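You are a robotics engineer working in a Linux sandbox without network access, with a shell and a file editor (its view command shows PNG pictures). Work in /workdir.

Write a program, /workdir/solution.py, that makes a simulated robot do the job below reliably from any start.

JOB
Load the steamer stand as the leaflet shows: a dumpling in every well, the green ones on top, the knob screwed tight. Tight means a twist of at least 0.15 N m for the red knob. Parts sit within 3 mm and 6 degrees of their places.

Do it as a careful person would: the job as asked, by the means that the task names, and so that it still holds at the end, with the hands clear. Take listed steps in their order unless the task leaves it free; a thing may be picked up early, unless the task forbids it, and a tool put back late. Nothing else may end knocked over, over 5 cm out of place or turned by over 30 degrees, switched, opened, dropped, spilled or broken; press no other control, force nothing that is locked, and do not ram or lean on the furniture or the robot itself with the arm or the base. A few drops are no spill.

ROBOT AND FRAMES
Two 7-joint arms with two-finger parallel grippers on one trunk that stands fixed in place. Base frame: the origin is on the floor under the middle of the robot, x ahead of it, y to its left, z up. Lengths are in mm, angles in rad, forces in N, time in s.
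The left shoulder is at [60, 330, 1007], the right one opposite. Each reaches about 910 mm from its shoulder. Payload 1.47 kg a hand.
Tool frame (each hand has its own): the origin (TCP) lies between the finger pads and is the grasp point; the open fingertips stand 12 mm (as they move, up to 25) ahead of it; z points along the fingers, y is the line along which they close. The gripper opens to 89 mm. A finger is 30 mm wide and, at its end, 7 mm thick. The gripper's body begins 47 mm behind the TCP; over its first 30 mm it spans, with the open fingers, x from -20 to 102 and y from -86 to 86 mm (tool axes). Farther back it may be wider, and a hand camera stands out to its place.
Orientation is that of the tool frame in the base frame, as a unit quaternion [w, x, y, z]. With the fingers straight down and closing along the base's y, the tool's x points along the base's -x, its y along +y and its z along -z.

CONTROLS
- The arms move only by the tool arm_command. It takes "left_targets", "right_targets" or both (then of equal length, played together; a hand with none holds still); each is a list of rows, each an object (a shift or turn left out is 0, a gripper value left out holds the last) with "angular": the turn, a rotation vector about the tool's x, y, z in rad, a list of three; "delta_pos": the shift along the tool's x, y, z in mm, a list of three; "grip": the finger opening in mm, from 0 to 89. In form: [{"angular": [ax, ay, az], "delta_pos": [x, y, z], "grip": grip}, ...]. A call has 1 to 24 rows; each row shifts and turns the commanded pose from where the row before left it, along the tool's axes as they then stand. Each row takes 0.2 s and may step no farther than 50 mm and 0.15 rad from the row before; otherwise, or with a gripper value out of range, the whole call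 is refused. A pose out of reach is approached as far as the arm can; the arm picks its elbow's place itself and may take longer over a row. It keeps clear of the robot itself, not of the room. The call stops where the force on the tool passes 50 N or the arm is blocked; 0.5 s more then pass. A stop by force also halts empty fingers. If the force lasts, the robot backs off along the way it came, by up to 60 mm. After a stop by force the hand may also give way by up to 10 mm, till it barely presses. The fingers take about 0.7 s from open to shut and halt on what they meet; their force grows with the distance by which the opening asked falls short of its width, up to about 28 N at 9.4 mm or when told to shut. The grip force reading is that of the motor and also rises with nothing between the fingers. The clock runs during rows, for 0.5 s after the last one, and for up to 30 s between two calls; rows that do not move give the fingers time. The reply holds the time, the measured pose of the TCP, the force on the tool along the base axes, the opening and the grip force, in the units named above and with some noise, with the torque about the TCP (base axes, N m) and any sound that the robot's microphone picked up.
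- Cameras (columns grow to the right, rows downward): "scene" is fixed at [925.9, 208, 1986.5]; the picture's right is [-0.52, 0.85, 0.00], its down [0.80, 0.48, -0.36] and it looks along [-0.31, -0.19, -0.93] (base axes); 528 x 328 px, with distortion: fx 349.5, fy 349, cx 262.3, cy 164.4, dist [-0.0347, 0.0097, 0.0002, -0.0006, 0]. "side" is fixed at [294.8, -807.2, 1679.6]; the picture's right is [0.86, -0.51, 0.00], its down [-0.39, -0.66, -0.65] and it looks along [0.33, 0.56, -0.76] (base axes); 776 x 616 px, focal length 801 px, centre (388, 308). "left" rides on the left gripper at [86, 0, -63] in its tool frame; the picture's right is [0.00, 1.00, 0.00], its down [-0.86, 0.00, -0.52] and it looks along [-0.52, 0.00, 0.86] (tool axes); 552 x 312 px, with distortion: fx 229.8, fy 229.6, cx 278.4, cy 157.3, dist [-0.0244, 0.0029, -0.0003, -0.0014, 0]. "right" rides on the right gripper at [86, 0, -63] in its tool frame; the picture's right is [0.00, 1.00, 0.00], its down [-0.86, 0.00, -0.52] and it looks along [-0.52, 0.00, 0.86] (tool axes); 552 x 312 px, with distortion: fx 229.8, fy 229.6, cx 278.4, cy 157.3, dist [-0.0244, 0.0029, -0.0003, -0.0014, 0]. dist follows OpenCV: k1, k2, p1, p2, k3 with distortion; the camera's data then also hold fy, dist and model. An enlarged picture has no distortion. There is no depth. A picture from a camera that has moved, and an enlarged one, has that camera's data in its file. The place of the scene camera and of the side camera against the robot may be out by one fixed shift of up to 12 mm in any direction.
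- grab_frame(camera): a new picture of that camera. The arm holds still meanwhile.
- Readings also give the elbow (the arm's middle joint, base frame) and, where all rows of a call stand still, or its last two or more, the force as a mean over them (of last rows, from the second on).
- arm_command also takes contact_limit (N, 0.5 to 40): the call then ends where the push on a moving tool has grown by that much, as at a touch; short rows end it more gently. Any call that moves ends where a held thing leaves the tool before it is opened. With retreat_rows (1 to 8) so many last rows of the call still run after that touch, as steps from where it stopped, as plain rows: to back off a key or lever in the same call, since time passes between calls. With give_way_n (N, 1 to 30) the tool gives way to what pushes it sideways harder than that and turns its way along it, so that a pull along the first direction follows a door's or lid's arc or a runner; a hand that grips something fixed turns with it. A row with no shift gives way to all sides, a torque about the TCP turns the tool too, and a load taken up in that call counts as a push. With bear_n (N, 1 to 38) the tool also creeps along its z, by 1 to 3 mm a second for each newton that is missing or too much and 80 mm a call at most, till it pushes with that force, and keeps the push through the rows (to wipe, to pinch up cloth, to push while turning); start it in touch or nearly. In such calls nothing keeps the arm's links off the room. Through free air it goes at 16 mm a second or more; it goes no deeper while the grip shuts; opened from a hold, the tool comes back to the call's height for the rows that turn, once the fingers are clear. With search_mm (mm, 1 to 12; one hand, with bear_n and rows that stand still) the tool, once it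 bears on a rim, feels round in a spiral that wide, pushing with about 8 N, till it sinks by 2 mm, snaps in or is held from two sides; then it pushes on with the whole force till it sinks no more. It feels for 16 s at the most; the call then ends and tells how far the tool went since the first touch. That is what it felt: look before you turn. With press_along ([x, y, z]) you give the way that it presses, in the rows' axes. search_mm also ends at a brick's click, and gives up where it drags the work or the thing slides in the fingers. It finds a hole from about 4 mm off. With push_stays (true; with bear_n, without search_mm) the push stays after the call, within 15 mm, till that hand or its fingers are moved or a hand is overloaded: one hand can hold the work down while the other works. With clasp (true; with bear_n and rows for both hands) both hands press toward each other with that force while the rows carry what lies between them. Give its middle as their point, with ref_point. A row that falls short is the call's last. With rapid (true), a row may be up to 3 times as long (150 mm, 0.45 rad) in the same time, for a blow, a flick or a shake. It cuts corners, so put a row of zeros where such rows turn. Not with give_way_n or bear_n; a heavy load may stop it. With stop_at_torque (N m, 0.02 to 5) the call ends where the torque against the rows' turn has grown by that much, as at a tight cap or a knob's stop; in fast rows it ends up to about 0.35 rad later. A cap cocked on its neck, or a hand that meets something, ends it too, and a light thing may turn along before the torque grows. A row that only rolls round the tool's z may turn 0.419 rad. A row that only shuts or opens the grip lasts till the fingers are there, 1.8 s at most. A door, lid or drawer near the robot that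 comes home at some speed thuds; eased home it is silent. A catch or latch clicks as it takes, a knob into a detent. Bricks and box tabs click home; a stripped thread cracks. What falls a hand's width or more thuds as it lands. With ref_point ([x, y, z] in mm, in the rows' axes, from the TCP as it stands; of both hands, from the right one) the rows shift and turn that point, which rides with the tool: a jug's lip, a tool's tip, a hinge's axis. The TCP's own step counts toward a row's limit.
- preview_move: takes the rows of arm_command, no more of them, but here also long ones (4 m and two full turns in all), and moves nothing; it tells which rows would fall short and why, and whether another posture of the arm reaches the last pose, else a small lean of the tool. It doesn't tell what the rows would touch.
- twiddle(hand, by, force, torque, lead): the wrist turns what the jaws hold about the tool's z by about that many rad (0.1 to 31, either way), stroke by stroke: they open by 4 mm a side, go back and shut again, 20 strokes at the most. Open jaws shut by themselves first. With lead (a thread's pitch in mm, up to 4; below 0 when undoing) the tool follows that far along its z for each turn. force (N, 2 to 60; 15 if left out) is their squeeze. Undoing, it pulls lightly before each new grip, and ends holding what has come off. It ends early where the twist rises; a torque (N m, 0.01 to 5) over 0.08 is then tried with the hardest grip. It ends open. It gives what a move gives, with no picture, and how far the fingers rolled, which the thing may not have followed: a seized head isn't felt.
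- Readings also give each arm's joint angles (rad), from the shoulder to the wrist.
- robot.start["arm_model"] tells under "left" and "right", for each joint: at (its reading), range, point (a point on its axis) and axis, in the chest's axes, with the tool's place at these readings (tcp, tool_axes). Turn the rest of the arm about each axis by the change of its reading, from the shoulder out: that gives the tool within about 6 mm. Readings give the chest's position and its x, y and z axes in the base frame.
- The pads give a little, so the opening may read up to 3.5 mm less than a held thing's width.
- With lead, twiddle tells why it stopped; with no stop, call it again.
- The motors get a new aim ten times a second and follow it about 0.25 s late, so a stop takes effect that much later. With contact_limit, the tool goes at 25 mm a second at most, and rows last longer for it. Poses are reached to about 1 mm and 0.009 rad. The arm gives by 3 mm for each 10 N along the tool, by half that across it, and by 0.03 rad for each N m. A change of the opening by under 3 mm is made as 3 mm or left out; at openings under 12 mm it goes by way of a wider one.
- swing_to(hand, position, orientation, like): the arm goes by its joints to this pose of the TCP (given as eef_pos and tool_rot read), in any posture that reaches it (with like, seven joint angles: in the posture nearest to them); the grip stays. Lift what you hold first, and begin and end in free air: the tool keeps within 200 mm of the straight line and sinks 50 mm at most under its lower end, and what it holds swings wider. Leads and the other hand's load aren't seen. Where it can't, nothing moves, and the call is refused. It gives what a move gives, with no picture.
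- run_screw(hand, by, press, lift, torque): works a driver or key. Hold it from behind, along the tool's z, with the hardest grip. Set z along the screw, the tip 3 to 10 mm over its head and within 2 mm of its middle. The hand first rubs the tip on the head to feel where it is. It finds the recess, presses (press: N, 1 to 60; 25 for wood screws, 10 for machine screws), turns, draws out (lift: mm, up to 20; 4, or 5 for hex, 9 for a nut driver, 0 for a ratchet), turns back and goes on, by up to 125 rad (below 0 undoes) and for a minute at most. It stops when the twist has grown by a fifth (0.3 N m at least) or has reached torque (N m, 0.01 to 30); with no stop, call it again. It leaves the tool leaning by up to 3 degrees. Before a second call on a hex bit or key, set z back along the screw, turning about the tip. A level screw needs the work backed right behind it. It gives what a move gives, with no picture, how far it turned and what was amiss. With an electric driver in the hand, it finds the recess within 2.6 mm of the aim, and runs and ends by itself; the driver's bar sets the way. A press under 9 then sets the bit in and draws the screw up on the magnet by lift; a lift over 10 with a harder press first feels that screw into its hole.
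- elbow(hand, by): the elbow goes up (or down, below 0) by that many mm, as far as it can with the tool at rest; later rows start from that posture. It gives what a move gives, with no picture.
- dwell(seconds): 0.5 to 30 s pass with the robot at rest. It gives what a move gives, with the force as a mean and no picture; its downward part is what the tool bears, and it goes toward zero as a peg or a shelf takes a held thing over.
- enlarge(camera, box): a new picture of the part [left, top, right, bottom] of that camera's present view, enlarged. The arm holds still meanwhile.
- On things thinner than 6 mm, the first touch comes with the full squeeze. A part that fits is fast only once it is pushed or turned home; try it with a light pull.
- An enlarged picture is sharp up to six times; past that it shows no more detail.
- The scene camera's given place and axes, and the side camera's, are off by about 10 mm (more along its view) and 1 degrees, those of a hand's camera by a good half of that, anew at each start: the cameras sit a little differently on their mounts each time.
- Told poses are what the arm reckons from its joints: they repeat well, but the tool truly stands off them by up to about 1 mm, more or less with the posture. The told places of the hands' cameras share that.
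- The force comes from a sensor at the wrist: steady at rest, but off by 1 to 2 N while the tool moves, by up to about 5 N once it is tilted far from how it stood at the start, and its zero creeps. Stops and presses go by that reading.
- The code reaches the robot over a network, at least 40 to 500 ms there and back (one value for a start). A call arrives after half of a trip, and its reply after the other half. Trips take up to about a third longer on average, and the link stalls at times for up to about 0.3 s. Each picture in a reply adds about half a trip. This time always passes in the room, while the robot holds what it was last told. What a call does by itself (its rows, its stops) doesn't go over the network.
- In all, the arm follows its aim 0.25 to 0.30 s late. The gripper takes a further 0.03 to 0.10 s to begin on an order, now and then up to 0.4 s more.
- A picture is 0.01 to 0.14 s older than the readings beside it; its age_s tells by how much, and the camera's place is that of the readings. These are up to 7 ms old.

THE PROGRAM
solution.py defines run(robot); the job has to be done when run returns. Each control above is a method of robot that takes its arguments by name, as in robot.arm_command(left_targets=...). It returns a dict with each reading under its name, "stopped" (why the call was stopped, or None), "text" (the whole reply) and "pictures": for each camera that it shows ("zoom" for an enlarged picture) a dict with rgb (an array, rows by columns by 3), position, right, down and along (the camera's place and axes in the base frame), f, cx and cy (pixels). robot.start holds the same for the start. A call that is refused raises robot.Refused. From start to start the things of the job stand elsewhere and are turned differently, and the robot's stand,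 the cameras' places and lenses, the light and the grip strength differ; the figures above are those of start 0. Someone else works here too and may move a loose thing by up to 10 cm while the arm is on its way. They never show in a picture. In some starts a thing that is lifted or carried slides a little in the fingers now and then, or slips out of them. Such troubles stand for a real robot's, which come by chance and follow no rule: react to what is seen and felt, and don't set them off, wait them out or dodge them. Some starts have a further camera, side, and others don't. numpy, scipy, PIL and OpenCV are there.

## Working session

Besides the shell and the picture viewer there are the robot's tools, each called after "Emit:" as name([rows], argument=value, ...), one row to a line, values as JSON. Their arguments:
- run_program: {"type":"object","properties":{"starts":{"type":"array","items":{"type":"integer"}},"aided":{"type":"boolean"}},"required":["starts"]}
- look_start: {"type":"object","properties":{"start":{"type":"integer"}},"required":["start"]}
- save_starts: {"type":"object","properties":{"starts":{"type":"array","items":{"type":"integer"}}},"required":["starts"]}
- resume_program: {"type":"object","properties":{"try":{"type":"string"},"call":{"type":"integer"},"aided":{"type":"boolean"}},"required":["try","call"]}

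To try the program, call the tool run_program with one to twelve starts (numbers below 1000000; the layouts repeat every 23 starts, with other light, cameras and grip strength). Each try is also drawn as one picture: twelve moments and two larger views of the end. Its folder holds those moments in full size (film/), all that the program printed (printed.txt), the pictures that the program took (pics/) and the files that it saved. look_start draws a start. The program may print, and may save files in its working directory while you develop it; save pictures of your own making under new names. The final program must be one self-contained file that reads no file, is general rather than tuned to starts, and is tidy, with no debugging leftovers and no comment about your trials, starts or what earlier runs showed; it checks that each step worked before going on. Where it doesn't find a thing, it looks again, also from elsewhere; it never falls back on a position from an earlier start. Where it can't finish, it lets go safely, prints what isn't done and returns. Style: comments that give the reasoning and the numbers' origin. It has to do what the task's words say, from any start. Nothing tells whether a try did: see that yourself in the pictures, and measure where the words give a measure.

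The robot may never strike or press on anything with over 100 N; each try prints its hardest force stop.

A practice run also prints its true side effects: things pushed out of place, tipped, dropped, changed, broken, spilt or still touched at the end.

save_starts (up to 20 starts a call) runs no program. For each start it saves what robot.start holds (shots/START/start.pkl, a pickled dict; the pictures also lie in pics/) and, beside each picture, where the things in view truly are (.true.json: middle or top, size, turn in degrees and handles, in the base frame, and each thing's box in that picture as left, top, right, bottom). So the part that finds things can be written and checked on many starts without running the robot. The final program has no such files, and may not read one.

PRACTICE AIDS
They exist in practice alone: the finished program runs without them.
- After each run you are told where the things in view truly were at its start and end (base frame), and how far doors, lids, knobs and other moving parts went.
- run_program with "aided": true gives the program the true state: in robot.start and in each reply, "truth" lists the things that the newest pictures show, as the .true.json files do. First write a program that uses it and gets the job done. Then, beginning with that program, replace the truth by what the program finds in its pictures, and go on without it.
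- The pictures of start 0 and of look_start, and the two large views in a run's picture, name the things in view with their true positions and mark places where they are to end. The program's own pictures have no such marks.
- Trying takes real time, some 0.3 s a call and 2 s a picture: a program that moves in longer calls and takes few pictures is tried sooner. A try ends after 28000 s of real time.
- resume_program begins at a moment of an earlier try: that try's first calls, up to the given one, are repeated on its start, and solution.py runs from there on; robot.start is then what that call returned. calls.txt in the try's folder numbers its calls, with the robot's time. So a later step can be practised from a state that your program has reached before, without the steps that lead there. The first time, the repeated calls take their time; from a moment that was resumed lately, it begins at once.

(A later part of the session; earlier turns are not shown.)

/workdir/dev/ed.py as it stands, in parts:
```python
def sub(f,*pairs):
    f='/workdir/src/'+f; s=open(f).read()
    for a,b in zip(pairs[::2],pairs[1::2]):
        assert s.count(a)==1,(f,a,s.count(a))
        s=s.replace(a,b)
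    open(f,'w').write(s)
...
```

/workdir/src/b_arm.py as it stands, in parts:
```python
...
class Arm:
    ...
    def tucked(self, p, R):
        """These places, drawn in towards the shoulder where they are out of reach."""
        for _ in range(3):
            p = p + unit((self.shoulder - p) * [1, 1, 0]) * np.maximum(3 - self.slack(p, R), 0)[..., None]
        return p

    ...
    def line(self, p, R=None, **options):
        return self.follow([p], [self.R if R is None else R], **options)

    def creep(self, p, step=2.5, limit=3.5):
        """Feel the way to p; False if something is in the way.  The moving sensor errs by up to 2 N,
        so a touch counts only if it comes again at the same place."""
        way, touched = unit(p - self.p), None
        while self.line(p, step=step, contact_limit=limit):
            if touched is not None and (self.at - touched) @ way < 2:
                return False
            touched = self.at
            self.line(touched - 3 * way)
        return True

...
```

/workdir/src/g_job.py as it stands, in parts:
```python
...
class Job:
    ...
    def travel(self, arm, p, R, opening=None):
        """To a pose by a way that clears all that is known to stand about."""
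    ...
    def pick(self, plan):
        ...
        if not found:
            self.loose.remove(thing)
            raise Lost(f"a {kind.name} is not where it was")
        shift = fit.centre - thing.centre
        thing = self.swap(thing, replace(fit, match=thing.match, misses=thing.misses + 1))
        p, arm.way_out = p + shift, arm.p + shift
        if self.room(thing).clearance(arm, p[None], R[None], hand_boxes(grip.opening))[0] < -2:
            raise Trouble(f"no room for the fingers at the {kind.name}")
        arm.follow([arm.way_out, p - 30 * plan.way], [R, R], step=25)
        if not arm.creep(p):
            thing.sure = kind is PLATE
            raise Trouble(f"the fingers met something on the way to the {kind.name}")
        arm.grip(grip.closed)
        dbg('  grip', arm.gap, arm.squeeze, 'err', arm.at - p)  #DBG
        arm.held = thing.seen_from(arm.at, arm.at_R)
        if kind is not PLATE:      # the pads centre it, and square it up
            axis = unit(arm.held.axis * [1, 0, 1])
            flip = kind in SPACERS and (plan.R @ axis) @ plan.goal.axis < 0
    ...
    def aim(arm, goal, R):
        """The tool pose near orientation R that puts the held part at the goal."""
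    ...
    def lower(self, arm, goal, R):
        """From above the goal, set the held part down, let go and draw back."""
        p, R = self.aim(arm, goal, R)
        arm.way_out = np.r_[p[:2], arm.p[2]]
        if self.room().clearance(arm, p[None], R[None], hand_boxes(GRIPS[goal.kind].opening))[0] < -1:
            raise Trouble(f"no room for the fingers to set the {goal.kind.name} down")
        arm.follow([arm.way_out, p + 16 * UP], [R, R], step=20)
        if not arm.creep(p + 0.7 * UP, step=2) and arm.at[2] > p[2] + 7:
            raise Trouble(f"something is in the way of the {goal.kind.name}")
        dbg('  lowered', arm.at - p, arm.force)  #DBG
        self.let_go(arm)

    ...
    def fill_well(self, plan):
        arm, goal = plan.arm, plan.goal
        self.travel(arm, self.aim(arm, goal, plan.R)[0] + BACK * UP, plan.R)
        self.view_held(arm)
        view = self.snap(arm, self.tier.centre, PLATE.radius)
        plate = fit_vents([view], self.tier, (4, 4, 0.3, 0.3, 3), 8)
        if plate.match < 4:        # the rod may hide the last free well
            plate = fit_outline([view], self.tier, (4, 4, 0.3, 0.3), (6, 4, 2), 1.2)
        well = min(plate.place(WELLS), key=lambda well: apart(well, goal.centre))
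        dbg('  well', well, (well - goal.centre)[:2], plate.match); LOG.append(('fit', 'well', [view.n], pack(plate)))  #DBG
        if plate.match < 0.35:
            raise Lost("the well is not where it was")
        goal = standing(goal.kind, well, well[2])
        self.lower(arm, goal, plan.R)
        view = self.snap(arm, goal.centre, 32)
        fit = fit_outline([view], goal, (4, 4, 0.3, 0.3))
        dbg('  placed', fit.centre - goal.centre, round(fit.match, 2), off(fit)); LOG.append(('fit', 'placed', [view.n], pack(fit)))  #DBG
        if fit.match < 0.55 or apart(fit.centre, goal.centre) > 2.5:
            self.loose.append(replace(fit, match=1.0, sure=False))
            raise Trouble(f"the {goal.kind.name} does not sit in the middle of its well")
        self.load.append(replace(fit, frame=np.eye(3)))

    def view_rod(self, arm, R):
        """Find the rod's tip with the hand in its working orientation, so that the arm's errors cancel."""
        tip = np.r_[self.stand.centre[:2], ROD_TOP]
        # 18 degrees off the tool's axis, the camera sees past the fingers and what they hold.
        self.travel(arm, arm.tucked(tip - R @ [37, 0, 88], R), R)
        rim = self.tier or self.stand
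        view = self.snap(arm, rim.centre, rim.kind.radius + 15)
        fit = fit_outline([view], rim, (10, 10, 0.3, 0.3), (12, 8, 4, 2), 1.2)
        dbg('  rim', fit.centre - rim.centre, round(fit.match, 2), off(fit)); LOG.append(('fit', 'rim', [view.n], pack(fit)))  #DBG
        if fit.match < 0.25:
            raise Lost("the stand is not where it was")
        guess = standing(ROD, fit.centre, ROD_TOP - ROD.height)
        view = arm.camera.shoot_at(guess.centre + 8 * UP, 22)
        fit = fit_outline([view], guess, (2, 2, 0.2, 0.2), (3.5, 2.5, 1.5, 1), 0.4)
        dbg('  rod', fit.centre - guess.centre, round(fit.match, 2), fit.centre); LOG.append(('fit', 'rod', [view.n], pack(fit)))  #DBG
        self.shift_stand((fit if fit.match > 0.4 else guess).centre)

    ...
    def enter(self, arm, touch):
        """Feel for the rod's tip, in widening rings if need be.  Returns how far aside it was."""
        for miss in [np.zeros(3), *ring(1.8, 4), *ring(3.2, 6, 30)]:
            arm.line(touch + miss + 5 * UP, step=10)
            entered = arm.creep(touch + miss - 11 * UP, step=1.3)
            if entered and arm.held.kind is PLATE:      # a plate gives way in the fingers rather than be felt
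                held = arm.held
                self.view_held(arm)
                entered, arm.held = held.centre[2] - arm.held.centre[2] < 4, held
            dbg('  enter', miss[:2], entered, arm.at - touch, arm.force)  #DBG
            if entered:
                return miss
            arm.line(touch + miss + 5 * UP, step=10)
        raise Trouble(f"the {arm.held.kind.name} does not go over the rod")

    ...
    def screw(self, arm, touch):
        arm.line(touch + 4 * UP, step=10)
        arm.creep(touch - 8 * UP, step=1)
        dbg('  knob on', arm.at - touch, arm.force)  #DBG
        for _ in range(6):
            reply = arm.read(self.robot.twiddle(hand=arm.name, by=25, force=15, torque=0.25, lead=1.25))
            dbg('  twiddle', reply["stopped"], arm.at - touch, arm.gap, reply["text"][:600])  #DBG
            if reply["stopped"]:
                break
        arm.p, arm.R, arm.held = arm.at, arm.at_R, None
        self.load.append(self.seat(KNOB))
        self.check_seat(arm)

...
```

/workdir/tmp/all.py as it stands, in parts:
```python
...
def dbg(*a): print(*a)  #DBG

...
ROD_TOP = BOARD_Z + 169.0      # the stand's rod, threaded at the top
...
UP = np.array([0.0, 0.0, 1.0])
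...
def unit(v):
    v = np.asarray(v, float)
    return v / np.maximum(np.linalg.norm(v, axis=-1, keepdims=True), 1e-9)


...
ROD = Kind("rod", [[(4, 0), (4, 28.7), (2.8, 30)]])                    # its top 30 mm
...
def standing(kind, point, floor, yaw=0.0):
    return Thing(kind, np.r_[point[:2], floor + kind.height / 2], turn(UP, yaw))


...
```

```bash
cd /workdir && cat src/c_camera.py src/d_shapes.py
```

```text
# ----------------------------------------------------------------------------------------------
# Hand cameras
# ----------------------------------------------------------------------------------------------
CAMERA_LEAN = 31.14    # degrees by which a hand camera looks towards its fingers
CAMERA_AXES = turn((0, -1, 0), CAMERA_LEAN) @ turn(UP, 90)      # right, down and along in the tool frame
PAD_GIVE = 1.5         # the fingers stand about this much farther apart than the gap reads
TONE_WEIGHTS = np.float32([2, 2, 1])       # hue tells more of an edge than brightness does


class View:
    """An enlarged (hence undistorted) picture and the true pose of the camera that took it."""

    def __init__(self, picture, camera, gap):
        self.picture, self.camera = picture, camera
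        self.rgb = cv2.GaussianBlur(picture["rgb"].astype(np.float32), (0, 0), 0.7)
        self.f = picture["f"]
        self.centre = np.array([picture["cx"], picture["cy"]]) - 0.5        # in array indices
        self.size = np.array(self.rgb.shape[1::-1])
        told = np.column_stack([picture["right"], picture["down"], picture["along"]])
        tool_R = Rotation.from_matrix(told @ CAMERA_AXES.T).as_matrix()
        tool_p = np.array(picture["position"]) - tool_R @ camera.told_place
        self.C, self.A = tool_p + tool_R @ camera.place, tool_R @ camera.axes
        self.covered = np.zeros(self.rgb.shape[:2], np.float32)
        for box in finger_boxes(gap + PAD_GIVE) + [-2, 2, -0.5, 0.5, 0, 0.5]:
            self.cover(tool_p + corners(box) @ tool_R.T)

    def project(self, points):
        d = (points - self.C) @ self.A
        return self.centre + self.f * d[..., :2] / np.maximum(d[..., 2:], 1.0)

    def rays(self, uv):
        d = (np.asarray(uv, float) - self.centre) / self.f
        return np.concatenate([d, np.ones_like(d[..., :1])], -1) @ self.A.T

    def at_height(self, uv, z):
        d = self.rays(uv)
        return self.C + d * (z - self.C[2]) / np.minimum(d[..., 2:], -1e-3)

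    def scale(self, point):
        """Pixels per mm at this point."""
        return self.f / np.maximum((point - self.C) @ self.A[:, 2], 1.0)

    def holds(self, uv, border=0.0):
        return ((uv >= border) & (uv <= self.size - 1 - border)).all(-1)

    def shows(self, uv, border=3.0):
        """Which of these pixels lie in the picture and are not known to be covered."""
        return self.holds(uv, border) & (sample(self.covered, uv) < 0.5)

    def cover(self, points):
        """Leave out what lies behind a convex body."""
        if len(points):
            cv2.fillConvexPoly(self.covered, cv2.convexHull(np.clip(self.project(points), -3e4, 3e4).astype(np.int32)), 1)

    @cached_property
    def raw_tone(self):
        red, green, blue = np.moveaxis(np.log(self.rgb + 4), -1, 0)
        return np.dstack([red - green, blue - green, green])

    @cached_property
    def tone(self):
        """Log of red/green, of blue/green and of green, each less the board's: free of cast and exposure."""
        return self.raw_tone - self.camera.tint.astype(np.float32)

    @cached_property
    def contrast(self):
        """Change of tone across two pixels."""
        steps = [cv2.Sobel(self.raw_tone, -1, *d, scale=0.25) * TONE_WEIGHTS for d in ((1, 0), (0, 1))]
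        return np.sqrt((np.square(steps)).sum((0, 3)))


def sample(image, uv):
    """Bilinear values of an image at pixel places of any shape."""
    flat = uv.reshape(-1, 2).astype(np.float32)
    padded = np.pad(flat, ((0, 256 - len(flat) % 256), (0, 0))).reshape(-1, 256, 2)       # remap wants a picture
    values = cv2.remap(image, padded, None, cv2.INTER_LINEAR, borderMode=cv2.BORDER_REPLICATE)
    return values.reshape(-1, *image.shape[2:])[:len(flat)].reshape(uv.shape[:-1] + image.shape[2:])


def peak_place(values, places, width):
    """Sub-sample place of the highest peak in each row, from the peak's upper half."""
    top = values.argmax(-1)[..., None]
    weight = np.clip(values - 0.5 * values.max(-1, keepdims=True), 0, None)
    weight = weight * (abs(np.arange(values.shape[-1]) - top) <= width) + 1e-9
    return (weight * places).sum(-1) / weight.sum(-1)


class Camera:
    """A hand camera.  It sits some 6 mm and 0.6 degrees off its told pose, far too much for threading
    a part onto the rod, so its true pose is worked out from the outlines of the fingers."""

    WIDTH, HEIGHT = 552, 312

    def __init__(self, arm):
        self.arm = arm
        self.lens = arm.robot.start["pictures"][arm.name]
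        self.told_place = np.array([86.2, 0.0, -63.3])
        self.place, self.axes = self.told_place, CAMERA_AXES
        self.tint = np.array([0.3, -0.3, 4.4])      # the board's tone, until it has been measured

    def shoot(self, box):
        box = np.clip(np.round(box), 0, [self.WIDTH, self.HEIGHT] * 2).astype(int).tolist()
        reply = self.arm.robot.enlarge(camera=self.arm.name, box=box)
        picture = reply["pictures"]["zoom"]
        if reply.get("truth"): LOG.append(('truth', reply["truth"]))  #DBG
        view = View(picture, self, self.arm.gap)
        view.n = sum(1 for e in LOG if e[0] == 'pic'); LOG.append(('pic', dict(hand=self.arm.name, gap=self.arm.gap, told=self.told_place, place=self.place, axes=self.axes, tint=self.tint, clock=self.arm.clock, joints=self.arm.joints, at=self.arm.at, aim=self.arm.p, by=traceback.extract_stack(limit=4)[0].name + '/' + traceback.extract_stack(limit=3)[0].name + '/' + traceback.extract_stack(limit=2)[0].name)))  #DBG
        return view

    def shoot_at(self, point, radius):
        """A picture of all within `radius` of a point."""
        d = (self.arm.at_R.T @ (point - self.arm.at) - self.place) @ self.axes
        middle = np.array([self.lens["cx"], self.lens["cy"]]) + self.lens["f"] * d[:2] / d[2]
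        half = np.clip(self.lens["f"] * radius * np.linalg.norm(d) / d[2] ** 2, 24, 155)
        middle = np.clip(middle, half, np.array([self.WIDTH, self.HEIGHT]) - half)
        return self.shoot(np.r_[middle - half, middle + half])

    def pose_for(self, point, distance, yaw, slant):
        """Tool pose that looks at a point from this far, `slant` degrees off the vertical."""
        R = attitude(yaw, np.asarray(slant) - CAMERA_LEAN)
        return point - distance * apply(R, self.axes[:, 2]) - apply(R, self.place), R

    @staticmethod
    def finger_edges(shut, side):
        """Points on one finger's outline (tool frame), the edges' directions and their outward sides."""
        edges = [((15, 2.6, 0), (15, 5.2, 0), (0, 0, 1), 5),                           # tip
                 ((17.4, 5.95, -4), (17.4, 5.95, -12 if shut else -9), (0, 1, 0), 8)]  # blade
        if shut:
            edges += [((9.1, 12.85, -15), (9.1, 12.85, -36), (0, 1, 0), 20)]           # backing
        else:
            edges += [((10, 0, 0), (-10, 0, 0), (0, -1, 0), 12),                       # pad's end
                      ((-14.5, 0, -5), (-14.5, 0, -28), (0, -1, 0), 20)]               # pad's far side
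        origin = np.array([0, 0, 23.15] if shut else [0, 44.43, 10.97])
        rows = [(origin + point, np.subtract(b, a), out) for a, b, out, n in edges for point in np.linspace(a, b, n)]
        return np.swapaxes(np.array(rows) * [1, side, 1], 0, 1)

    def calibrate(self):
        """Fit the camera's pose to the open and the shut fingers.  False if they don't stand out here."""
        arm = self.arm
        arm.grip(0)
        shut = self.shoot([200, 170, 356, 270])
        self.told_place = arm.at_R.T @ (shut.picture["position"] - arm.at)
        arm.grip(89)
        views = [(shut, True, -1), (shut, True, 1),
                 (self.shoot([60, 180, 230, 312]), False, -1), (self.shoot([326, 180, 496, 312]), False, 1)]
        return self.fit_fingers(views)

    def fit_fingers(self, views):
        def pixels(view, points, x):
            d = (points - x[..., None, :3]) @ Rotation.from_rotvec(x.reshape(-1, 6)[0, 3:]).as_matrix() @ CAMERA_AXES
            return view.centre + view.f * d[..., :2] / d[..., 2:]

        def outline(view, edges, x):
            points, along, out = edges
            uv = pixels(view, points, x)
            normal = unit((pixels(view, points + 0.01 * along, x) - uv)[:, ::-1] * [1, -1])
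            return uv, normal * np.sign(((pixels(view, points + 0.1 * out, x) - uv) * normal).sum(1))[:, None]

        views = [(view, view.rgb.mean(2), self.finger_edges(shut, side)) for view, shut, side in views]
        # First the shift alone, on a grid: the fingers are darker than whatever lies behind them.
        x = np.r_[self.told_place, 0, 0, 0]
        grid = x + np.pad(np.mgrid[-18:19:1.2, -18:19:1.2, -18:19:1.2].reshape(3, -1).T, ((0, 0), (0, 3)))
        score = 0
        for view, grey, edges in views:
            normal, uv, dim = outline(view, edges, x)[1][::2], pixels(view, edges[0][::2], grid), np.log(grey + 15)
            score = score + np.clip(sample(dim, uv + 6 * normal) - sample(dim, uv - 6 * normal), 0, 0.5).sum(1)
        x = grid[score.argmax()]
        # Then all six degrees of freedom, on edges sought ever closer to the model's.
        for reach in (12, 12, 8, 5, 4):
            found = []
            for view, grey, edges in views:
                uv, normal = outline(view, edges, x)
                t = np.arange(-reach, reach + 0.1, 0.25)
                profile = sample(grey, uv[:, None] + t[:, None] * normal[:, None])
                rise = profile[:, 4:] - profile[:, :-4]
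                offset = peak_place(rise / (profile[:, :-4] + 30) if reach > 5 else rise, t[2:-2], 9)
                good = (rise.max(1) > 4) & view.holds(uv, 8)
                found.append((view, edges[0][good], (uv + offset[:, None] * normal)[good], normal[good]))
            if min(len(points) for _, points, _, _ in found) < 12:
                return False
            fit = least_squares(lambda x: np.concatenate([((pixels(v, P, x) - uv) * n).sum(1) for v, P, uv, n in found]),
                                x, loss="soft_l1", f_scale=0.3, x_scale=[1, 1, 1, 0.01, 0.01, 0.01])
            x = fit.x
        self.place, self.axes = x[:3], Rotation.from_rotvec(x[3:]).as_matrix() @ CAMERA_AXES
        dbg('calib', self.arm.name, x[:3] - self.told_place, np.degrees(x[3:]), (abs(fit.fun) < 0.8).sum(), len(fit.fun), self.told_place)  #DBG
        return (abs(fit.fun) < 0.8).sum() >= 100        # of 156 points


# ----------------------------------------------------------------------------------------------
# The parts, and how their outlines are fitted to pictures
# ----------------------------------------------------------------------------------------------
# Colours, as tests on View.tone: a is redness, b blueness and l lightness, all 0 for the board.
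def is_wheat(a, b, l):
    return (a > -0.27) & (a < -0.09) & (a + b > -0.10) & (a + b < 0.08) & (l > -0.7)


def is_green(a, b, l):
    return (a < -0.33) & (a + b < -0.40)


def is_brass(a, b, l):
    return (b < -0.42) & (a > -0.22) & (a < 0.45)


def is_black(a, b, l):
    return (l < -0.05) & (b > 0.19) & (a < -0.12) & (a + b > -0.03) | (l < -1.2) & (a + b > -0.2) & (a < 0.3)


def is_red(a, b, l):
    return (a > 0.40) & (b < 0.30 + 0.15 * a)


def is_steel(a, b, l):
    return (a < -0.13) & (b > 0.15) & (a + b > -0.07) & (l > -0.2)


def is_cloth(a, b, l):
    return (a < -0.10) & (a > -0.40) & (a + b < -0.06)


def is_wood(a, b, l):
    return (a > -0.13) & (a < 0.22) & (abs(b) < 0.30)


def lathe(profile, spacing=6.0):
    """Points about this far apart on the surface that a profile sweeps round the z axis."""
    steps = [np.linspace(a, b, math.ceil(math.dist(a, b) / spacing), endpoint=False) for a, b in zip(profile, profile[1:])]
    return np.concatenate([ring(r, max(round(2 * math.pi * r / spacing), 1)) + UP * h
                           for r, h in [*np.concatenate(steps), profile[-1]]])


@dataclass(eq=False)
class Kind:
    """A part of round section.  Each piece is a convex profile of (radius, height) pairs."""
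    name: str
    pieces: list
    colour: object = None
    trust: tuple = (0.25, -0.25)       # what a mm of its colour, and of another, counts towards being inside

    def __post_init__(self):
        self.radius, self.height = np.concatenate(self.pieces).max(0)
        self.rings = [np.concatenate([ring(r, 48) + UP * (h - self.height / 2) for r, h in piece])
                      for piece in self.pieces]
        self.shell = np.concatenate([lathe([(0, piece[0][1]), *piece, (0, piece[-1][1])])
                                     for piece in self.pieces]) - UP * self.height / 2


BUN = [[(12, 0), (15.9, 2.5), (18.9, 8.9), (18.6, 16), (14.8, 23.4), (8.4, 28), (0, 29)]]
WHEAT, GREEN = Kind("wheat dumpling", BUN, is_wheat, (0.04, -0.08)), Kind("green dumpling", BUN, is_green)
SHORT = Kind("short spacer", [[(10, 0), (10, 22)]], is_black, (0.15, 0.0))      # their sides mirror the board
LONG = Kind("long spacer", [[(10, 0), (10, 38)]], is_brass, (0.15, 0.0))
KNOB = Kind("knob", [[(10.4, 0), (10.4, 17)], [(15.7, 17), (15.7, 28.5), (14.4, 30)]], is_red)
PLATE = Kind("plate", [[(73, 17)]], is_steel)      # the rim alone: the wall below it mirrors the table
FOOT = Kind("stand", [[(63.5, 5), (0, 12)]], is_steel)
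ROD = Kind("rod", [[(4, 0), (4, 28.7), (2.8, 30)]])                    # its top 30 mm
DUMPLINGS, SPACERS = (WHEAT, GREEN), (SHORT, LONG)
WELLS = ring(43, 4) + UP * (4 - PLATE.height / 2)                      # their floors, from a plate's centre
VENTS = np.array([well + ring(8, 6, bearing(well)) for well in WELLS])  # six dark holes in each
PLATE.shell = np.concatenate([lathe([(71, 0), (73.5, 17), (70, 17), (69, 5)]), lathe([(11, HUB), (6, HUB)]),
                              *(well + UP * PLATE.height / 2 + ring(21, 22) + UP * 4 for well in WELLS)]) - UP * PLATE.height / 2
FOOT.shell = np.concatenate([lathe([(64, 5), (10, 12)], 8), lathe([(4.2, 12), (4.2, 169)], 5)]) - UP * FOOT.height / 2


@dataclass(eq=False)
class Thing:
    kind: Kind
    centre: np.ndarray         # half way up its axis
    frame: np.ndarray          # z is its axis
    match: float = 0.0         # the share of its outline that the pictures bore out
    sure: bool = False         # whether it is known which way up it lies
    misses: int = 0            # how often the hand has failed to take it
    moves: int = 0             # how often it has been set aside

    @property
    def axis(self):
        return self.frame[:, 2]

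    def place(self, points):
        return self.centre + points @ self.frame.T

    def carried(self, p, R):
        """Where it is in the base frame, if it is given in a frame of this pose."""
        return replace(self, centre=p + R @ self.centre, frame=R @ self.frame)

    def seen_from(self, p, R):
        return self.carried(-R.T @ p, R.T)

    def moved(self, x, match=0.0):
        """Shifted by x[:3] and turned by the rotation vector x[3:]."""
        return replace(self, centre=self.centre + x[:3], frame=Rotation.from_rotvec(x[3:]).as_matrix() @ self.frame, match=match)

    def bottom(self):
        return self.place(self.kind.shell)[:, 2].min()


def standing(kind, point, floor, yaw=0.0):
    return Thing(kind, np.r_[point[:2], floor + kind.height / 2], turn(UP, yaw))


def outline(view, thing, count=72):
    """Visible points on a thing's silhouette: in space, in the picture, and their outward normals."""
    hulls, rows = [], []
    for rings in thing.kind.rings:
        points = thing.place(rings)
        uv = view.project(points)
        order = cv2.convexHull(uv.astype(np.float32), returnPoints=False)[:, 0]
        hulls.append(np.c_[points, uv][np.r_[order, order[0]]])
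    loops = list(hulls)
    facing = unit(view.C - thing.centre) @ thing.axis
    if thing.kind in (SHORT, LONG, ROD) and abs(facing) > 0.65:      # a flat end's rim stands out all round
        end = slice(-48, None) if facing > 0 else slice(0, 48)
        order = cv2.convexHull(uv[end].astype(np.float32), returnPoints=False)[:, 0]
        loops.append(np.c_[points, uv][end][np.r_[order, order[0]]])
    for hull in loops:
        steps = np.diff(hull, axis=0)
        along = np.r_[0, np.cumsum(np.hypot(steps[:, 3], steps[:, 4]) + 1e-6)]
        t = (np.arange(count) + 0.5) / count * along[-1]
        i = np.searchsorted(along, t) - 1
        row = np.c_[hull[i] + steps[i] * ((t - along[i]) / np.diff(along)[i])[:, None], unit(steps[i][:, [4, 3]] * [1, -1])]
        for other in hulls if len(hulls) > 1 else []:
            if other is not hull:
                contour = other[:, 3:].astype(np.float32)
                row = row[[cv2.pointPolygonTest(contour, tuple(uv), True) < -1 for uv in row[:, 3:5]]]
        rows.append(row)
    rows = np.concatenate(rows)
    rows = rows[view.shows(rows[:, 3:5])]
    return rows[:, :3], rows[:, 3:5], rows[:, 5:]


def seek_edges(view, kind, uv, normal, scale, reach):
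    """Along each normal, the likeliest edge within `reach` mm: its offset in mm and its strength, 0..1."""
    t = np.arange(-math.ceil(reach * scale) - 3, math.ceil(reach * scale) + 3.1, 0.5)
    lines = uv[:, None] + t[:, None] * normal[:, None]
    aside = normal[:, None, ::-1] * [1, -1]
    tone = sum(sample(view.tone, lines + k * aside) for k in (-1, 0, 1)) / 3
    step = np.linalg.norm((tone[:, 4:] - tone[:, :-4]) * TONE_WEIGHTS, axis=-1)
    strength, t = step / (step + 0.15), t[2:-2]
    score = strength - 0.1 * abs(t) / (reach * scale) - 9 * (abs(t) > reach * scale)
    if kind.colour:
        inside = kind.colour(*np.moveaxis(tone[:, 2:-2], -1, 0))
        score += np.cumsum(np.where(inside, *kind.trust), 1) * 0.5 / scale
    if kind is WHEAT:      # it is as pale as flour and cloth, but smooth: its edge is the first from inside
        score[:, 7:] -= np.maximum.accumulate(strength, 1)[:, :-7]
    best = score.argmax(1)
    near = abs(np.arange(len(t)) - best[:, None]) <= 4
    # Halfway up a step is found in plain intensities; logarithms would pull it towards the dark side.
    plain = sample(view.rgb, lines)
    rise = np.linalg.norm(plain[:, 3:-1] - plain[:, 1:-3], axis=-1)
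    return peak_place(rise * near, t, 4) / scale, (strength * near).max(1)


def fit_outline(views, guess, slack, reaches=(6, 4, 2, 1.2), tolerance=0.6, axes=np.eye(3)):
    """Move and tilt a thing until its silhouettes lie on the pictures' edges.

    `slack` says how far it may plausibly be from the guess: mm along the three axes, then degrees of tilt."""
    thing = replace(guess, match=0.0)
    firmness = np.eye(6) / math.radians(slack[3]) ** 2
    firmness[:3, :3] = axes / np.square(slack[:3]) @ axes.T
    for reach in reaches:
        rows, offsets, weights = [], [], []
        for view in views:
            points, uv, normal = outline(view, thing)
            if len(uv) >= 12:
                scale = float(view.scale(thing.centre))
                offset, strength = seek_edges(view, thing.kind, uv, normal, scale, reach)
                out = np.c_[normal, -((uv - view.centre) * normal).sum(1) / view.f] @ view.A.T
                out *= (view.scale(points) / scale)[:, None]
                rows.append(np.c_[out, np.cross(points - thing.centre, out)])
                offsets.append(offset)
                weights.append(np.clip((strength - 0.2) / 0.2, 0, 1))
        if not rows:
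            return thing
        rows, offsets, weights = map(np.concatenate, (rows, offsets, weights))
        strayed = np.r_[thing.centre - guess.centre, np.cross(guess.axis, thing.axis)]
        x = np.zeros(6)
        for spread in np.maximum(reach * np.array([1, 0.5, 0.3, 0.2, 0.2]), 0.3):
            w = weights / (1 + ((offsets - rows @ x) / spread) ** 2) ** 2       # edge points err by about 1 mm
            x = np.linalg.solve(rows.T @ (w[:, None] * rows) + firmness + np.diag([0, 0, 0, 3, 3, 3]),
                                rows.T @ (w * offsets) - firmness @ strayed)
        thing = thing.moved(x, (weights / (1 + ((offsets - rows @ x) / tolerance) ** 4)).mean())
    return thing


def dark_spots(view, scale):
    """Centres of the spots that are of a vent's size (2.4 mm) and darker than all round them."""
    grey = view.rgb.mean(2)
    around = cv2.morphologyEx(grey, cv2.MORPH_CLOSE, disc(2.5 * scale))
    dark = 1 - grey / (around + 1)
    count, labels, stats, _ = cv2.connectedComponentsWithStats((dark > 0.2).astype(np.uint8))
    size, area = stats[:, 2:4].max(1) / scale, stats[:, 4] / scale ** 2
    keep = np.nonzero((area > 0.5) & (size < 5) & (np.arange(count) > 0))[0]
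    return np.reshape(ndimage.center_of_mass(dark - 0.15, labels, keep), (-1, 2))[:, ::-1]


def fit_vents(views, guess, slack, reach=12.0):
    """Fit a plate's pose to its vents, sought within `reach` mm of the guess.  Its match is their count.

    `slack`: mm along x, y and z, degrees of tilt and of yaw."""
    pairs = []
    for view in views:
        spots = dark_spots(view, float(view.scale(guess.centre)))
        for vents in VENTS if len(spots) >= 4 else []:
            uv, scale = view.project(guess.place(vents)), view.scale(guess.place(vents[0]))
            shifts = (spots[:, None] - uv).reshape(-1, 2)
            shifts = shifts[np.linalg.norm(shifts, axis=1) < reach * scale]
            if len(shifts):
                miss, nearest = cKDTree(spots).query(uv + shifts[:, None])
                best = np.minimum(miss, 2 * scale).sum(1).argmin()
                hit = miss[best] < 2 * scale
                if hit.sum() >= 4:          # a hexagon that is off by one side shares two corners only
                    pairs.append((view, vents[hit], spots[nearest[best, hit]], scale))
    if not pairs:
        return replace(guess, match=0)
    firmness = 1 / np.r_[slack[:3], np.radians([slack[3], slack[3], slack[4]])]
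    errors = lambda x: np.concatenate([(v.project(guess.moved(x).place(P)) - uv) / s for v, P, uv, s in pairs])
    x = least_squares(lambda x: np.r_[errors(x).ravel(), 0.3 * firmness * x], np.zeros(6), loss="soft_l1",
                      f_scale=0.3, x_scale=[1, 1, 1, 0.02, 0.02, 0.02]).x
    return guess.moved(x, (np.linalg.norm(errors(x), axis=1) < 1.2).sum())


def disc(radius):
    return cv2.getStructuringElement(cv2.MORPH_ELLIPSE, (2 * max(round(radius), 1) + 1,) * 2)
```

```bash
cd /workdir && cat src/e_scene.py; cat dev/lib.py dev/fits.py dev/t2.py dev/build.py dev/ed.py
```

```text
# ----------------------------------------------------------------------------------------------
# What lies where
# ----------------------------------------------------------------------------------------------
SMALL = (WHEAT, GREEN, SHORT, LONG, KNOB)


def colour_mask(view, colour):
    return colour(*np.moveaxis(view.tone, -1, 0))


def thick_spots(mask, least, apart):
    """Pixel places (column, row) and radii of the largest circles that fit a mask, `apart` from each other."""
    depth = cv2.distanceTransform(np.pad(mask, 1).astype(np.uint8), cv2.DIST_L2, 5)[1:-1, 1:-1]
    spots = []
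    while depth.max() >= least:
        _, radius, _, place = cv2.minMaxLoc(depth)
        spots.append((np.array(place, float), radius))
        cv2.circle(depth, place, round(max(apart, 1.4 * radius)), 0, -1)
    return spots


def blobs(view, kind, scale, nearer):
    """Pixels at which a part of this kind may be, at this scale or up to so many times nearer."""
    mask = colour_mask(view, kind.colour) & (view.covered < 0.5)
    if kind is WHEAT:
        mask &= view.contrast < 0.10 + 0.15 / scale
    mask = cv2.morphologyEx(mask.astype(np.uint8), cv2.MORPH_OPEN, disc(scale))
    # Highlights and bores leave holes.
    mask = ndimage.binary_fill_holes(cv2.morphologyEx(mask, cv2.MORPH_CLOSE, disc((0 if kind is WHEAT else 3) * scale)))
    if kind in (WHEAT, GREEN):
        return [uv for uv, radius in thick_spots(mask, 9 * scale, 26 * scale) if radius < 24 * scale * nearer]
    count, _, stats, centres = cv2.connectedComponentsWithStats(mask.astype(np.uint8))
    return [centres[i] for i in range(1, count) if 130 < stats[i, 4] / scale ** 2 < 1600 * nearer ** 2]


def coloured_share(views, thing):
    """How much of the thing's inside has its kind's colour."""
    shares = []
    for view in views:
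        uv = outline(view, thing)[1]
        middle = view.project(thing.centre)
        uv = np.concatenate([middle + k * (uv - middle) for k in (0.6, 0.7, 0.8)])
        smooth = sample(view.contrast, uv) < 0.08 + 0.08 / view.scale(thing.centre)
        shares.append(thing.kind.colour(*sample(view.tone, uv).T) & (smooth | (thing.kind is not WHEAT)))
    return np.concatenate(shares + [[False]]).mean()


def best_pose(views, kind, point, floors, enough):
    """The pose that explains the pictures best, of a part near `point` that rests at one of these heights."""
    def each(thing, slack):      # views from different postures disagree by a millimetre, so each may shift it
        fits = [fit_outline([view], thing, slack, (2, 1.2)) for view in views]
        return replace(thing, match=np.mean([fit.match for fit in fits]))

    def resting(frame, floor):
        guess = Thing(kind, point * [1, 1, 0], frame)
        return replace(guess, centre=guess.centre + UP * (floor - guess.bottom()))

    upright = max((each(fit_outline(views, resting(np.eye(3), floor), (10, 10, 0.1, 0.1), (9, 6, 4, 2)), (1, 1, 0.3, 0.1))
                   for floor in floors), key=lambda fit: fit.match)
    upright.frame = np.eye(3)
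    if upright.match > enough:
        return upright
    starts = ([(90, yaw) for yaw in range(0, 180, 45)] if kind in (SHORT, LONG) else
              [(90, yaw) for yaw in range(0, 360, 45)] + [(180, 0)] if kind is KNOB else
              [(tilt, yaw) for tilt in (30, 71, 159) for yaw in range(0, 360, 90 // min(len(views), 2))])
    fits = [fit_outline(views, resting(turn(heading(yaw), tilt), min(floors)), (10, 10, 3, 30), (9, 6, 4, 2, 1.2))
            for tilt, yaw in starts]
    fits = [each(fit_outline(views, fit, (10, 10, 3, 30), (2, 1.2)), (1, 1, 1, 0.1))
            for fit in sorted(fits, key=lambda fit: -fit.match)[:4]]
    best = max(fits, key=lambda fit: fit.match)
    if len(views) > 1: dbg('     poses', round(upright.match, 2), [(round(f.match, 2), round(tilt_of(f.axis)), round(bearing(f.axis)), round(f.bottom(), 1)) for f in fits])  #DBG
    return best if best.match > upright.match + 0.05 and tilt_of(best.axis) > 10 else upright


class Table:
    """The board's outline and the furniture round it, worked out from views from above."""

    HALF = np.array([124.0, 500.0])      # half the board's size
    CELL = 2.5
    GRID = np.stack(np.meshgrid(np.arange(300, 1000, CELL), np.arange(-850, 850, CELL), indexing="ij"), -1)

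    def chart(self, views, colour, z):
        """For each cell of the plane at this height, the share of the views that show this colour there."""
        points = np.dstack([self.GRID, np.full(self.GRID.shape[:2], z)])
        votes, seen = np.zeros((2, *points.shape[:2]))
        for view in views:
            uv = view.project(points)
            shown = view.shows(uv)
            seen += shown
            votes += shown * sample(colour_mask(view, colour).astype(np.float32), uv)
        return votes / np.maximum(seen, 1)

    def discs(self, views, kind, floor):
        """Steel discs of this kind's size that rest at this height, each with the views that show it."""
        steel = (self.chart(views, is_steel, floor + kind.height) > 0.4).astype(np.uint8)
        steel = ndimage.binary_fill_holes(cv2.morphologyEx(steel, cv2.MORPH_CLOSE, disc(2)))
        found = []
        for (column, row), _ in thick_spots(steel, 40 / self.CELL, 100 / self.CELL):
            guess = standing(kind, self.GRID[int(row), int(column)], floor)
            near = [view for view in views if view.holds(view.project(guess.centre), -30)]
            found.append((fit_outline(near, guess, (30, 30, 0.3, 2), (20, 14, 8, 4, 2), 1.5), near))
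        return sorted(found, key=lambda pair: -pair[0].match)

    def find_plates(self, views):
        """The plates that lie on the table: discs with vents."""
        plates = [max((fit_vents(near, replace(rim, frame=rim.frame @ turn(UP, yaw)), (10, 10, 4, 6, 20))
                       for yaw in range(0, 90, 15)), key=lambda fit: fit.match)
                  for rim, near in self.discs(views, PLATE, BOARD_Z)]
        return [replace(plate, sure=True) for plate in plates if plate.match >= 14 and plate.centre[2] < BOARD_Z + 25]

    def find_board(self, views):
        """The board is wood with cloth beyond its far edge and its ends.  (The floor before it looks like wood.)"""
        evidence = (self.chart(views, is_wood, BOARD_Z) - self.chart(views, is_cloth, BOARD_Z)).astype(np.float32)
        offsets = np.moveaxis(np.mgrid[-80:81, -220:221], 0, -1) * self.CELL
        best = -np.inf
        for angle in np.arange(-5, 5.1, 0.5):
            axes = turn(UP, angle)[:2, :2]
            across, along = np.moveaxis(offsets @ axes, -1, 0)
            inside = np.minimum(self.HALF[0] - across, self.HALF[1] - abs(along))
            template = (np.clip(inside / 2, -1, 1) * (abs(inside) < 25) + 0.1 * (inside > 25)) * (across > -self.HALF[0])
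            _, score, _, (column, row) = cv2.minMaxLoc(cv2.filter2D(evidence, -1, template, borderType=cv2.BORDER_CONSTANT))
            if score > best:
                best, self.middle, self.axes = score, self.GRID[row, column], axes

    def inset(self, points):
        """How far points lie inside the board's outline; below 0 if outside."""
        return np.minimum(*np.moveaxis(self.HALF - abs((points[..., :2] - self.middle) @ self.axes), -1, 0))

    def before(self, points):
        """How far points lie before the board's near edge, where the table ends too."""
        return -self.HALF[0] - (points[..., :2] - self.middle) @ self.axes[:, 0]

    def floor(self, points, margin=0.0):
        return np.where(self.inset(points) > -margin, BOARD_Z, CLOTH_Z)

    def is_open(self, view, point):
        """Whether a point lies on the board or amid bare cloth, not on furniture or beyond the table."""
        around = view.project(point * [1, 1, 0] + UP * CLOTH_Z + ring(30, 24))
        around = around[view.shows(around)]
        return self.inset(point) > -5 or self.before(point) < 10 and is_cloth(*sample(view.tone, around).T).sum() > 0.3 * len(around)

    def floors(self, point):
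        """What a part at this place may rest on: near the board's edge, either."""
        return sorted({float(self.floor(point, -20)), float(self.floor(point, 20))})

    def find_parts(self, views, tier=None):
        """The small parts on the board, on the cloth and on the stand's top plate, the surest first."""
        sightings = []
        for view in views:
            scale = float(view.scale(view.at_height(view.centre, BOARD_Z + 10)))
            for kind in SMALL:
                for uv in blobs(view, kind, scale, 1.6 if tier else 1.0):
                    floors = self.floors(view.at_height(uv, BOARD_Z + 12))
                    if tier:
                        off = [np.linalg.norm((view.at_height(uv, z) - tier.centre)[:2])
                               for z in np.linspace(tier.centre[2] + 10, BOARD_Z + 50, 4)]
                        if off[0] < PLATE.radius - 8:
                            floors = [tier.place(WELLS[0])[2]]
                        elif min(off) < PLATE.radius - 8:      # a glimpse of a lower tier
                            continue
                    point = view.at_height(uv, floors[-1] + kind.height * (0.5 if kind in (WHEAT, GREEN) else 0.7))
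                    if view.holds(uv, 11 * scale) and (floors[0] > BOARD_Z or self.is_open(view, point)):
                        thing = best_pose([view], kind, point, floors, 0.72)
                        share = coloured_share([view], thing)
                        LOG.append(('cand', kind.name, thing.centre, thing.axis, thing.match, share, view.n))  #DBG
                        if thing.match > 0.55 and share > 0.45:
                            sightings.append(thing)
        found = []
        for thing in sorted(sightings, key=lambda thing: -thing.match):
            if all(np.linalg.norm((thing.centre - other.centre)[:2]) > 18 for other in found):
                same = [s for s in sightings if s.kind is thing.kind and np.linalg.norm(s.centre - thing.centre) < 16]
                chances = sum(view.holds(view.project(thing.centre), 20 * view.scale(thing.centre)) for view in views)
                found.append(replace(thing, match=thing.match - 0.12 * max(chances - len(same), 0)))
        return sorted(found, key=lambda thing: -thing.match)

    def ceiling(self, points):
        """Views from above say little of heights, so these are bounded by what was measured of the furniture:
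        the cup and the rolling board are low, the bowls behind them 115 mm high, the leaflet leans back by 30 degrees."""
        across, along = np.moveaxis((points[..., :2] - self.middle) @ self.axes, -1, 0)
        beyond = across - self.HALF[0] - 36
        return CLOTH_Z + np.maximum(np.where((beyond > 0) & (along > -330), 126, 48), 1.75 * beyond)

    def find_furniture(self, views, things):
        """Points on all beside the board that no line of sight to bare cloth, or to a part, has cleared."""
        masks = []
        for view in views:
            scale = float(view.scale(view.at_height(view.centre, BOARD_Z)))
            pixels = np.dstack(np.meshgrid(*map(np.arange, view.size)))
            other = (~colour_mask(view, is_cloth) & (self.inset(view.at_height(pixels, BOARD_Z)) < -5)).astype(np.uint8)
            for thing in things:
                cv2.fillConvexPoly(other, cv2.convexHull(view.project(thing.place(thing.kind.shell * 1.1)).astype(np.int32)), 0)
            other = cv2.morphologyEx(other, cv2.MORPH_OPEN, disc(5 * scale))       # shadows leave slivers only
            count, labels, stats, _ = cv2.connectedComponentsWithStats(other)
            white = np.bincount(labels.ravel(), (colour_mask(view, is_steel) | colour_mask(view, is_wheat)).ravel())
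            flour = (stats[:, 4] < 2500 * scale ** 2) & (white > 0.6 * stats[:, 4])
            other[flour[labels]] = 0
            masks.append(cv2.morphologyEx(other, cv2.MORPH_CLOSE, disc(4 * scale)))
        points = []
        for step, low, high in (4, 0, 48), (10, 40, 250):       # finely where the fingers go
            cells = np.moveaxis(np.mgrid[350:1050:step, -800:800:step, low + step / 2:high:step], 0, -1) + UP * CLOTH_Z
            solid = (self.inset(cells) < -6) & (self.before(cells) < 0) & (cells[..., 2] < self.ceiling(cells))
            for view, mask in zip(views, masks):
                uv = view.project(cells[solid])
                solid[solid.copy()] = ~view.shows(uv) | (sample(mask, uv) > 0)
            points.append(cells[solid & ~ndimage.binary_erosion(solid, border_value=1)])
        edge = np.concatenate([np.linspace(a, b, 200) for a, b in zip([(-1, -1), (-1, 1), (1, 1), (1, -1)],
                                                                     [(-1, 1), (1, 1), (1, -1), (-1, -1)])])
        self.furniture = np.concatenate(points)
        self.rim = np.c_[self.middle + (edge * self.HALF) @ self.axes.T, np.full(len(edge), BOARD_Z - 3)]


def measure_tint(camera, views):
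    """The board is by far the commonest brown in view; its tone tells a camera's cast and exposure."""
    tones = np.concatenate([view.raw_tone[::4, ::4].reshape(-1, 3) for view in views])
    brown = tones[(tones[:, 0] > 0.17) & (tones[:, 0] < 0.55) & (tones[:, 1] < -0.1)]
    camera.tint = np.median(brown, 0)
    for view in views:
        view.__dict__.pop("tone", None)


import sys,glob,json,pickle,types,os
sys.path.insert(0,'/workdir')
from tools_montage import montage
import numpy as np, cv2
def code():
    m=types.ModuleType('sol'); sys.modules['sol']=m
    src=''.join(open(f).read() for f in sorted(glob.glob('/workdir/src/*.py')))
    open('/workdir/tmp/all.py','w').write(src)
    exec(compile(src,'/workdir/tmp/all.py','exec'),m.__dict__); return m
S=code()
def rundir(r):
    return r if os.path.isdir(r) else sorted(glob.glob(f'/workdir/runs/{r}*'))[0]
def load(r,only=None):
    "views of a run"
    d=rundir(r); L=pickle.load(open(d+'/log.pkl','rb')); files=sorted(glob.glob(d+'/pics/*_zoom.png'),key=lambda f:int(os.path.basename(f).split('_')[0])); V=[]
    for n,(e,f) in enumerate(zip([e[1] for e in L if e[0]=='pic'],files)):
        if only is not None and n not in only: V.append(None); continue
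        pic=json.load(open(f[:-3]+'json')); pic['rgb']=cv2.imread(f)[...,::-1].copy()
        cam=types.SimpleNamespace(told_place=e['told'],place=e['place'],axes=e['axes'],tint=e.get('tint',np.array([.3,-.3,4.4])),pad_give=1.5)
        v=S.View(pic,cam,e['gap']); v.meta=e; v.n=n; V.append(v)
    return V,L
def bgr(v): return v.picture['rgb'][...,::-1].copy()
def truth(start):
    T={}
    for f in glob.glob(f'/workdir/shots/{start%23}/pics/*.true.json'):
        for t in json.load(open(f))['things']: T[t['name'],tuple(t['centre'])]=t
    return list(T.values())

def draw(im,v,thing,col=(0,255,255),k=1):
    P,uv,n=S.outline(v,thing)
    for p in uv: cv2.circle(im,tuple((((p+.5)*k-.5)*16).round().astype(int)),10,col,-1,cv2.LINE_AA,4)
    a=(v.project(np.array([thing.centre,thing.centre+thing.axis*15]))*k).astype(int); cv2.line(im,tuple(a[0]),tuple(a[1]),col,1,cv2.LINE_AA)
    return im
RUNS=['014_start1','014_start4','014_start8','014_start10','015_start25','015_start28','015_start32','015_start41','015_start42','015_start44']
def survey(r):
    V,L=load('runs/'+r); V=[v for v in V if v.meta['by'].endswith('/run')]
    for h in('left','right'):
        W=[v for v in V if v.meta['hand']==h]; cam=W[0].camera
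        for v in W: v.camera=cam
        S.measure_tint(cam,[v for v in W if v.C[0]>500])
    return V

def states(r): return [e[1] for e in pickle.load(open(rundir(r)+'/log.pkl','rb')) if e[0]=='state']
def job(state):
    j=S.Job(types.SimpleNamespace(start=pickle.load(open('/workdir/shots/0/start.pkl','rb')))); S.restore(j,state); return j
def scans(r):
    "list of (zoom views, wide views) for each survey of a job run"
    L=pickle.load(open(rundir(r)+'/log.pkl','rb')); P=[e[1] for e in L if e[0]=='pic']
    idx=[i for i,e in enumerate(P) if e['by'].split('/')[-1] in('scan','get_bearings')]
    V,_=load(r,set(idx)); out=[]
    for i in idx:
        if not out or i-last>5: out.append(([],[]))
        last=i; out[-1][int(V[i].f<300)].append(V[i])
    for Z,W in out:
        for h in('left','right'):
            A=[v for v in Z+W if v.meta['hand']==h]
            if not A: continue
            for v in A: v.camera=A[-1].camera
            S.measure_tint(A[-1].camera,[v for v in A if v.C[0]>500 and v.f>300])
    return out
"usage: fits.py run what [from] [count] : draws logged fits"
from lib import *
r=sys.argv[1]; what=sys.argv[2].split(','); a=int(sys.argv[3]) if len(sys.argv)>3 else 0; n=int(sys.argv[4]) if len(sys.argv)>4 else 12
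K={k.name:k for k in (*S.SMALL,S.PLATE,S.FOOT,S.ROD)}
L=pickle.load(open(rundir(r)+'/log.pkl','rb')); F=[e for e in L if e[0]=='fit' and (e[1] in what or 'all' in what)][a:][:n]
V,_=load(r,{i for e in F for i in e[2]}); ims=[]; lab=[]
for e in F:
    t=S.Thing(K[e[3]['kind']],e[3]['centre'],e[3]['frame'])
    for i in e[2]:
        v=V[i]; im=draw(bgr(v),v,t)
        if t.kind is S.PLATE:
            for p in v.project(t.place(S.VENTS.reshape(-1,3))): cv2.circle(im,tuple((p*16).round().astype(int)),16,(0,0,255),-1,cv2.LINE_AA,4)
        im=cv2.resize(im,(400,228),interpolation=cv2.INTER_AREA)
        ims.append(im); lab.append(f"{i} {e[1]} {e[3]['match']:.2f}")
montage(ims,'tmp/m1.png',4,1,lab)
def work(self):
    R_=self.robot; TT=R_.start['truth']
    c=np.array([t for t in TT if t['name']=='wheat dumpling' and t['tilt']==0 and t['centre'][2]==783 and t['centre'][1]<-150][0]['centre'],float)
    pl=min([t for t in TT if 'plate' in t['name']],key=lambda t:t['centre'][1])
    well=np.r_[pl['centre'][:2],0]+min(ring(43,4,pl['yaw']+45),key=lambda w:w[0]+w[1]); well[2]=769+4
    for a in self.arms: a.retire()
    a=self.arms[1]; R=attitude(200)
    def tr(c): 
        r=R_.grab_frame(camera='right'); return min([b for b in r['truth'] if b['name']=='wheat dumpling'],key=lambda b:np.linalg.norm(np.array(b['centre'])-c))
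    def servo(p):
        out=[(a.at-p).round(1)]
        for _ in range(2): a.line(a.p+(p-a.at),rest=1); out.append((a.at-p).round(1))
        return out
    a.fly(np.r_[c[:2],1000],R); a.grip(46); a.line(np.r_[c[:2],835],rest=2)
    c=np.array(tr(c)['centre'],float); p=np.r_[c[:2],769+8+24.5]; a.line(p+UP*35); a.line(p,step=8); a.grip(34); a.line(np.r_[c[:2],1000])
    a.fly(np.r_[well[:2],1000],R); q=well+UP*32.5
    for d in (0,0),(3,0),(-3,0),(5,0),(-5,0),(0,4),(0,-4),(7,0),(0,6),(-9,0):
        g=q+np.r_[d,0]; a.line(g+UP*25); a.line(g+UP*6,step=3); s=servo(g+UP*6)
        ok=a.creep(a.p-UP*5.3,step=2); e=(a.at-g).round(1); a.grip(46); a.line(g+UP*35,step=10,rest=3)
        b=tr(well); c=np.array(b['centre'],float)
        dbg(d,*s,ok,e,'->',(c-well).round(1),b['tilt'])
        p=np.r_[c[:2],q[2]]; a.line(p+UP*25); a.line(p,step=5); a.grip(34); a.line(p+UP*25,step=10)
    a.line(q+UP*25); a.line(q,step=5); a.grip(46); a.line(q+UP*60)
Job.work=work
import glob,sys,re
src=''.join(open(f).read() for f in sorted(glob.glob('/workdir/src/*.py')))
if 'final' in sys.argv:
    src=''.join(l for l in src.splitlines(True) if not l.rstrip().endswith('#DBG'))
for a in sys.argv[1:]:
    if a.endswith('.py'): src+=open(a).read()
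open('/workdir/solution.py','w').write(src.rstrip()+'\n'); compile(src,'s','exec'); print(len(src.splitlines()),'lines')
def sub(f,*pairs):
    f='/workdir/src/'+f; s=open(f).read()
    for a,b in zip(pairs[::2],pairs[1::2]):
        assert s.count(a)==1,(f,a,s.count(a))
        s=s.replace(a,b)
    open(f,'w').write(s)
def cut(f,a,b,new):
    "replace from the start of a up to the start of b"
    f='/workdir/src/'+f; s=open(f).read(); assert s.count(a)==1,(a,s.count(a)); i=s.index(a); k=s.index(b,i+1) if b else len(s)
    open(f,'w').write(s[:i]+new+s[k:])
```

```bash
cd /workdir && cat > tmp/e.py <<'EOF'
import sys; sys.path.insert(0,'dev')
from ed import *
sub('b_arm.py','''    def creep(self, p''','''    def settle(self):
        """In some postures the arm stays 3 or 4 mm short of its aim.  Its readings show that, so make it up."""
        dbg('   settle', self.at - self.p, end=' ')  #DBG
        for _ in range(2):
            if np.linalg.norm(self.at - self.p) > 0.7:
                aim, self.p = self.p, self.at
                self.line(aim, rest=1)
                dbg(self.at - self.p, end=' ')  #DBG
        dbg()  #DBG

    def creep(self, p''')
sub('c_camera.py','''    def shoot_at(self, point, radius):
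        """A picture of all within `radius` of a point."""
        d = (self.arm.at_R.T @ (point - self.arm.at) - self.place) @ self.axes
        middle = np.array([self.lens["cx"], self.lens["cy"]]) + self.lens["f"] * d[:2] / d[2]
''','''    def sight(self, point, p, R):
        """With the tool in this pose: a point in the camera's axes, and its pixel in the whole view."""
        d = (R.T @ (point - p) - self.place) @ self.axes
        return d, np.array([self.lens["cx"], self.lens["cy"]]) + self.lens["f"] * d[:2] / d[2]

    def shoot_at(self, point, radius):
        """A picture of all within `radius` of a point."""
        d, middle = self.sight(point, self.arm.at, self.arm.at_R)
''')
sub('g_job.py','''        # 18 degrees off the tool's axis, the camera sees past the fingers and what they hold.
        self.travel(arm, arm.tucked(tip - R @ [37, 0, 88], R), R)
        rim = self.tier or self.stand
''','''        rim = self.tier or self.stand
        # 18 degrees off the tool's axis, the camera sees past the fingers and what they hold.
        p = tip - R @ [37, 0, 88]
        back = unit(R[:, 0] * [1, 1, 0])      # a hand that leans far has to draw back to see the foot too
        while arm.camera.sight(rim.centre, p, R)[1][1] < 15:
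            p = p + 10 * back
        self.travel(arm, arm.tucked(p, R), R)
''','''        guess = standing(ROD, fit.centre, ROD_TOP - ROD.height)
''','''        guess = standing(ROD, fit.centre, ROD_TOP - ROD.height)
        if np.linalg.norm(arm.p - (p := arm.tucked(np.r_[fit.centre[:2], ROD_TOP] - R @ [37, 0, 88], R))) > 8:
            self.travel(arm, p, R)
''','''[R, R], step=25)
        if not arm.creep(p):''','''[R, R], step=25, rest=1)
        arm.settle()
        if not arm.creep(p):''','''[R, R], step=20)
''','''[R, R], step=20, rest=1)
        arm.settle()
''','''            arm.line(touch + miss + 5 * UP, step=10)
            entered''','''            arm.line(touch + miss + 5 * UP, step=10, rest=1)
            arm.settle()
            entered''','''        arm.line(touch + 4 * UP, step=10)
''','''        arm.line(touch + 4 * UP, step=10, rest=1)
        arm.settle()
''','> 2.5:','> 3.5:', 'fit.match < 0.55 or','fit.match < 0.45 or')
EOF
python3 tmp/e.py && python3 dev/build.py
```

```text
1774 lines
```

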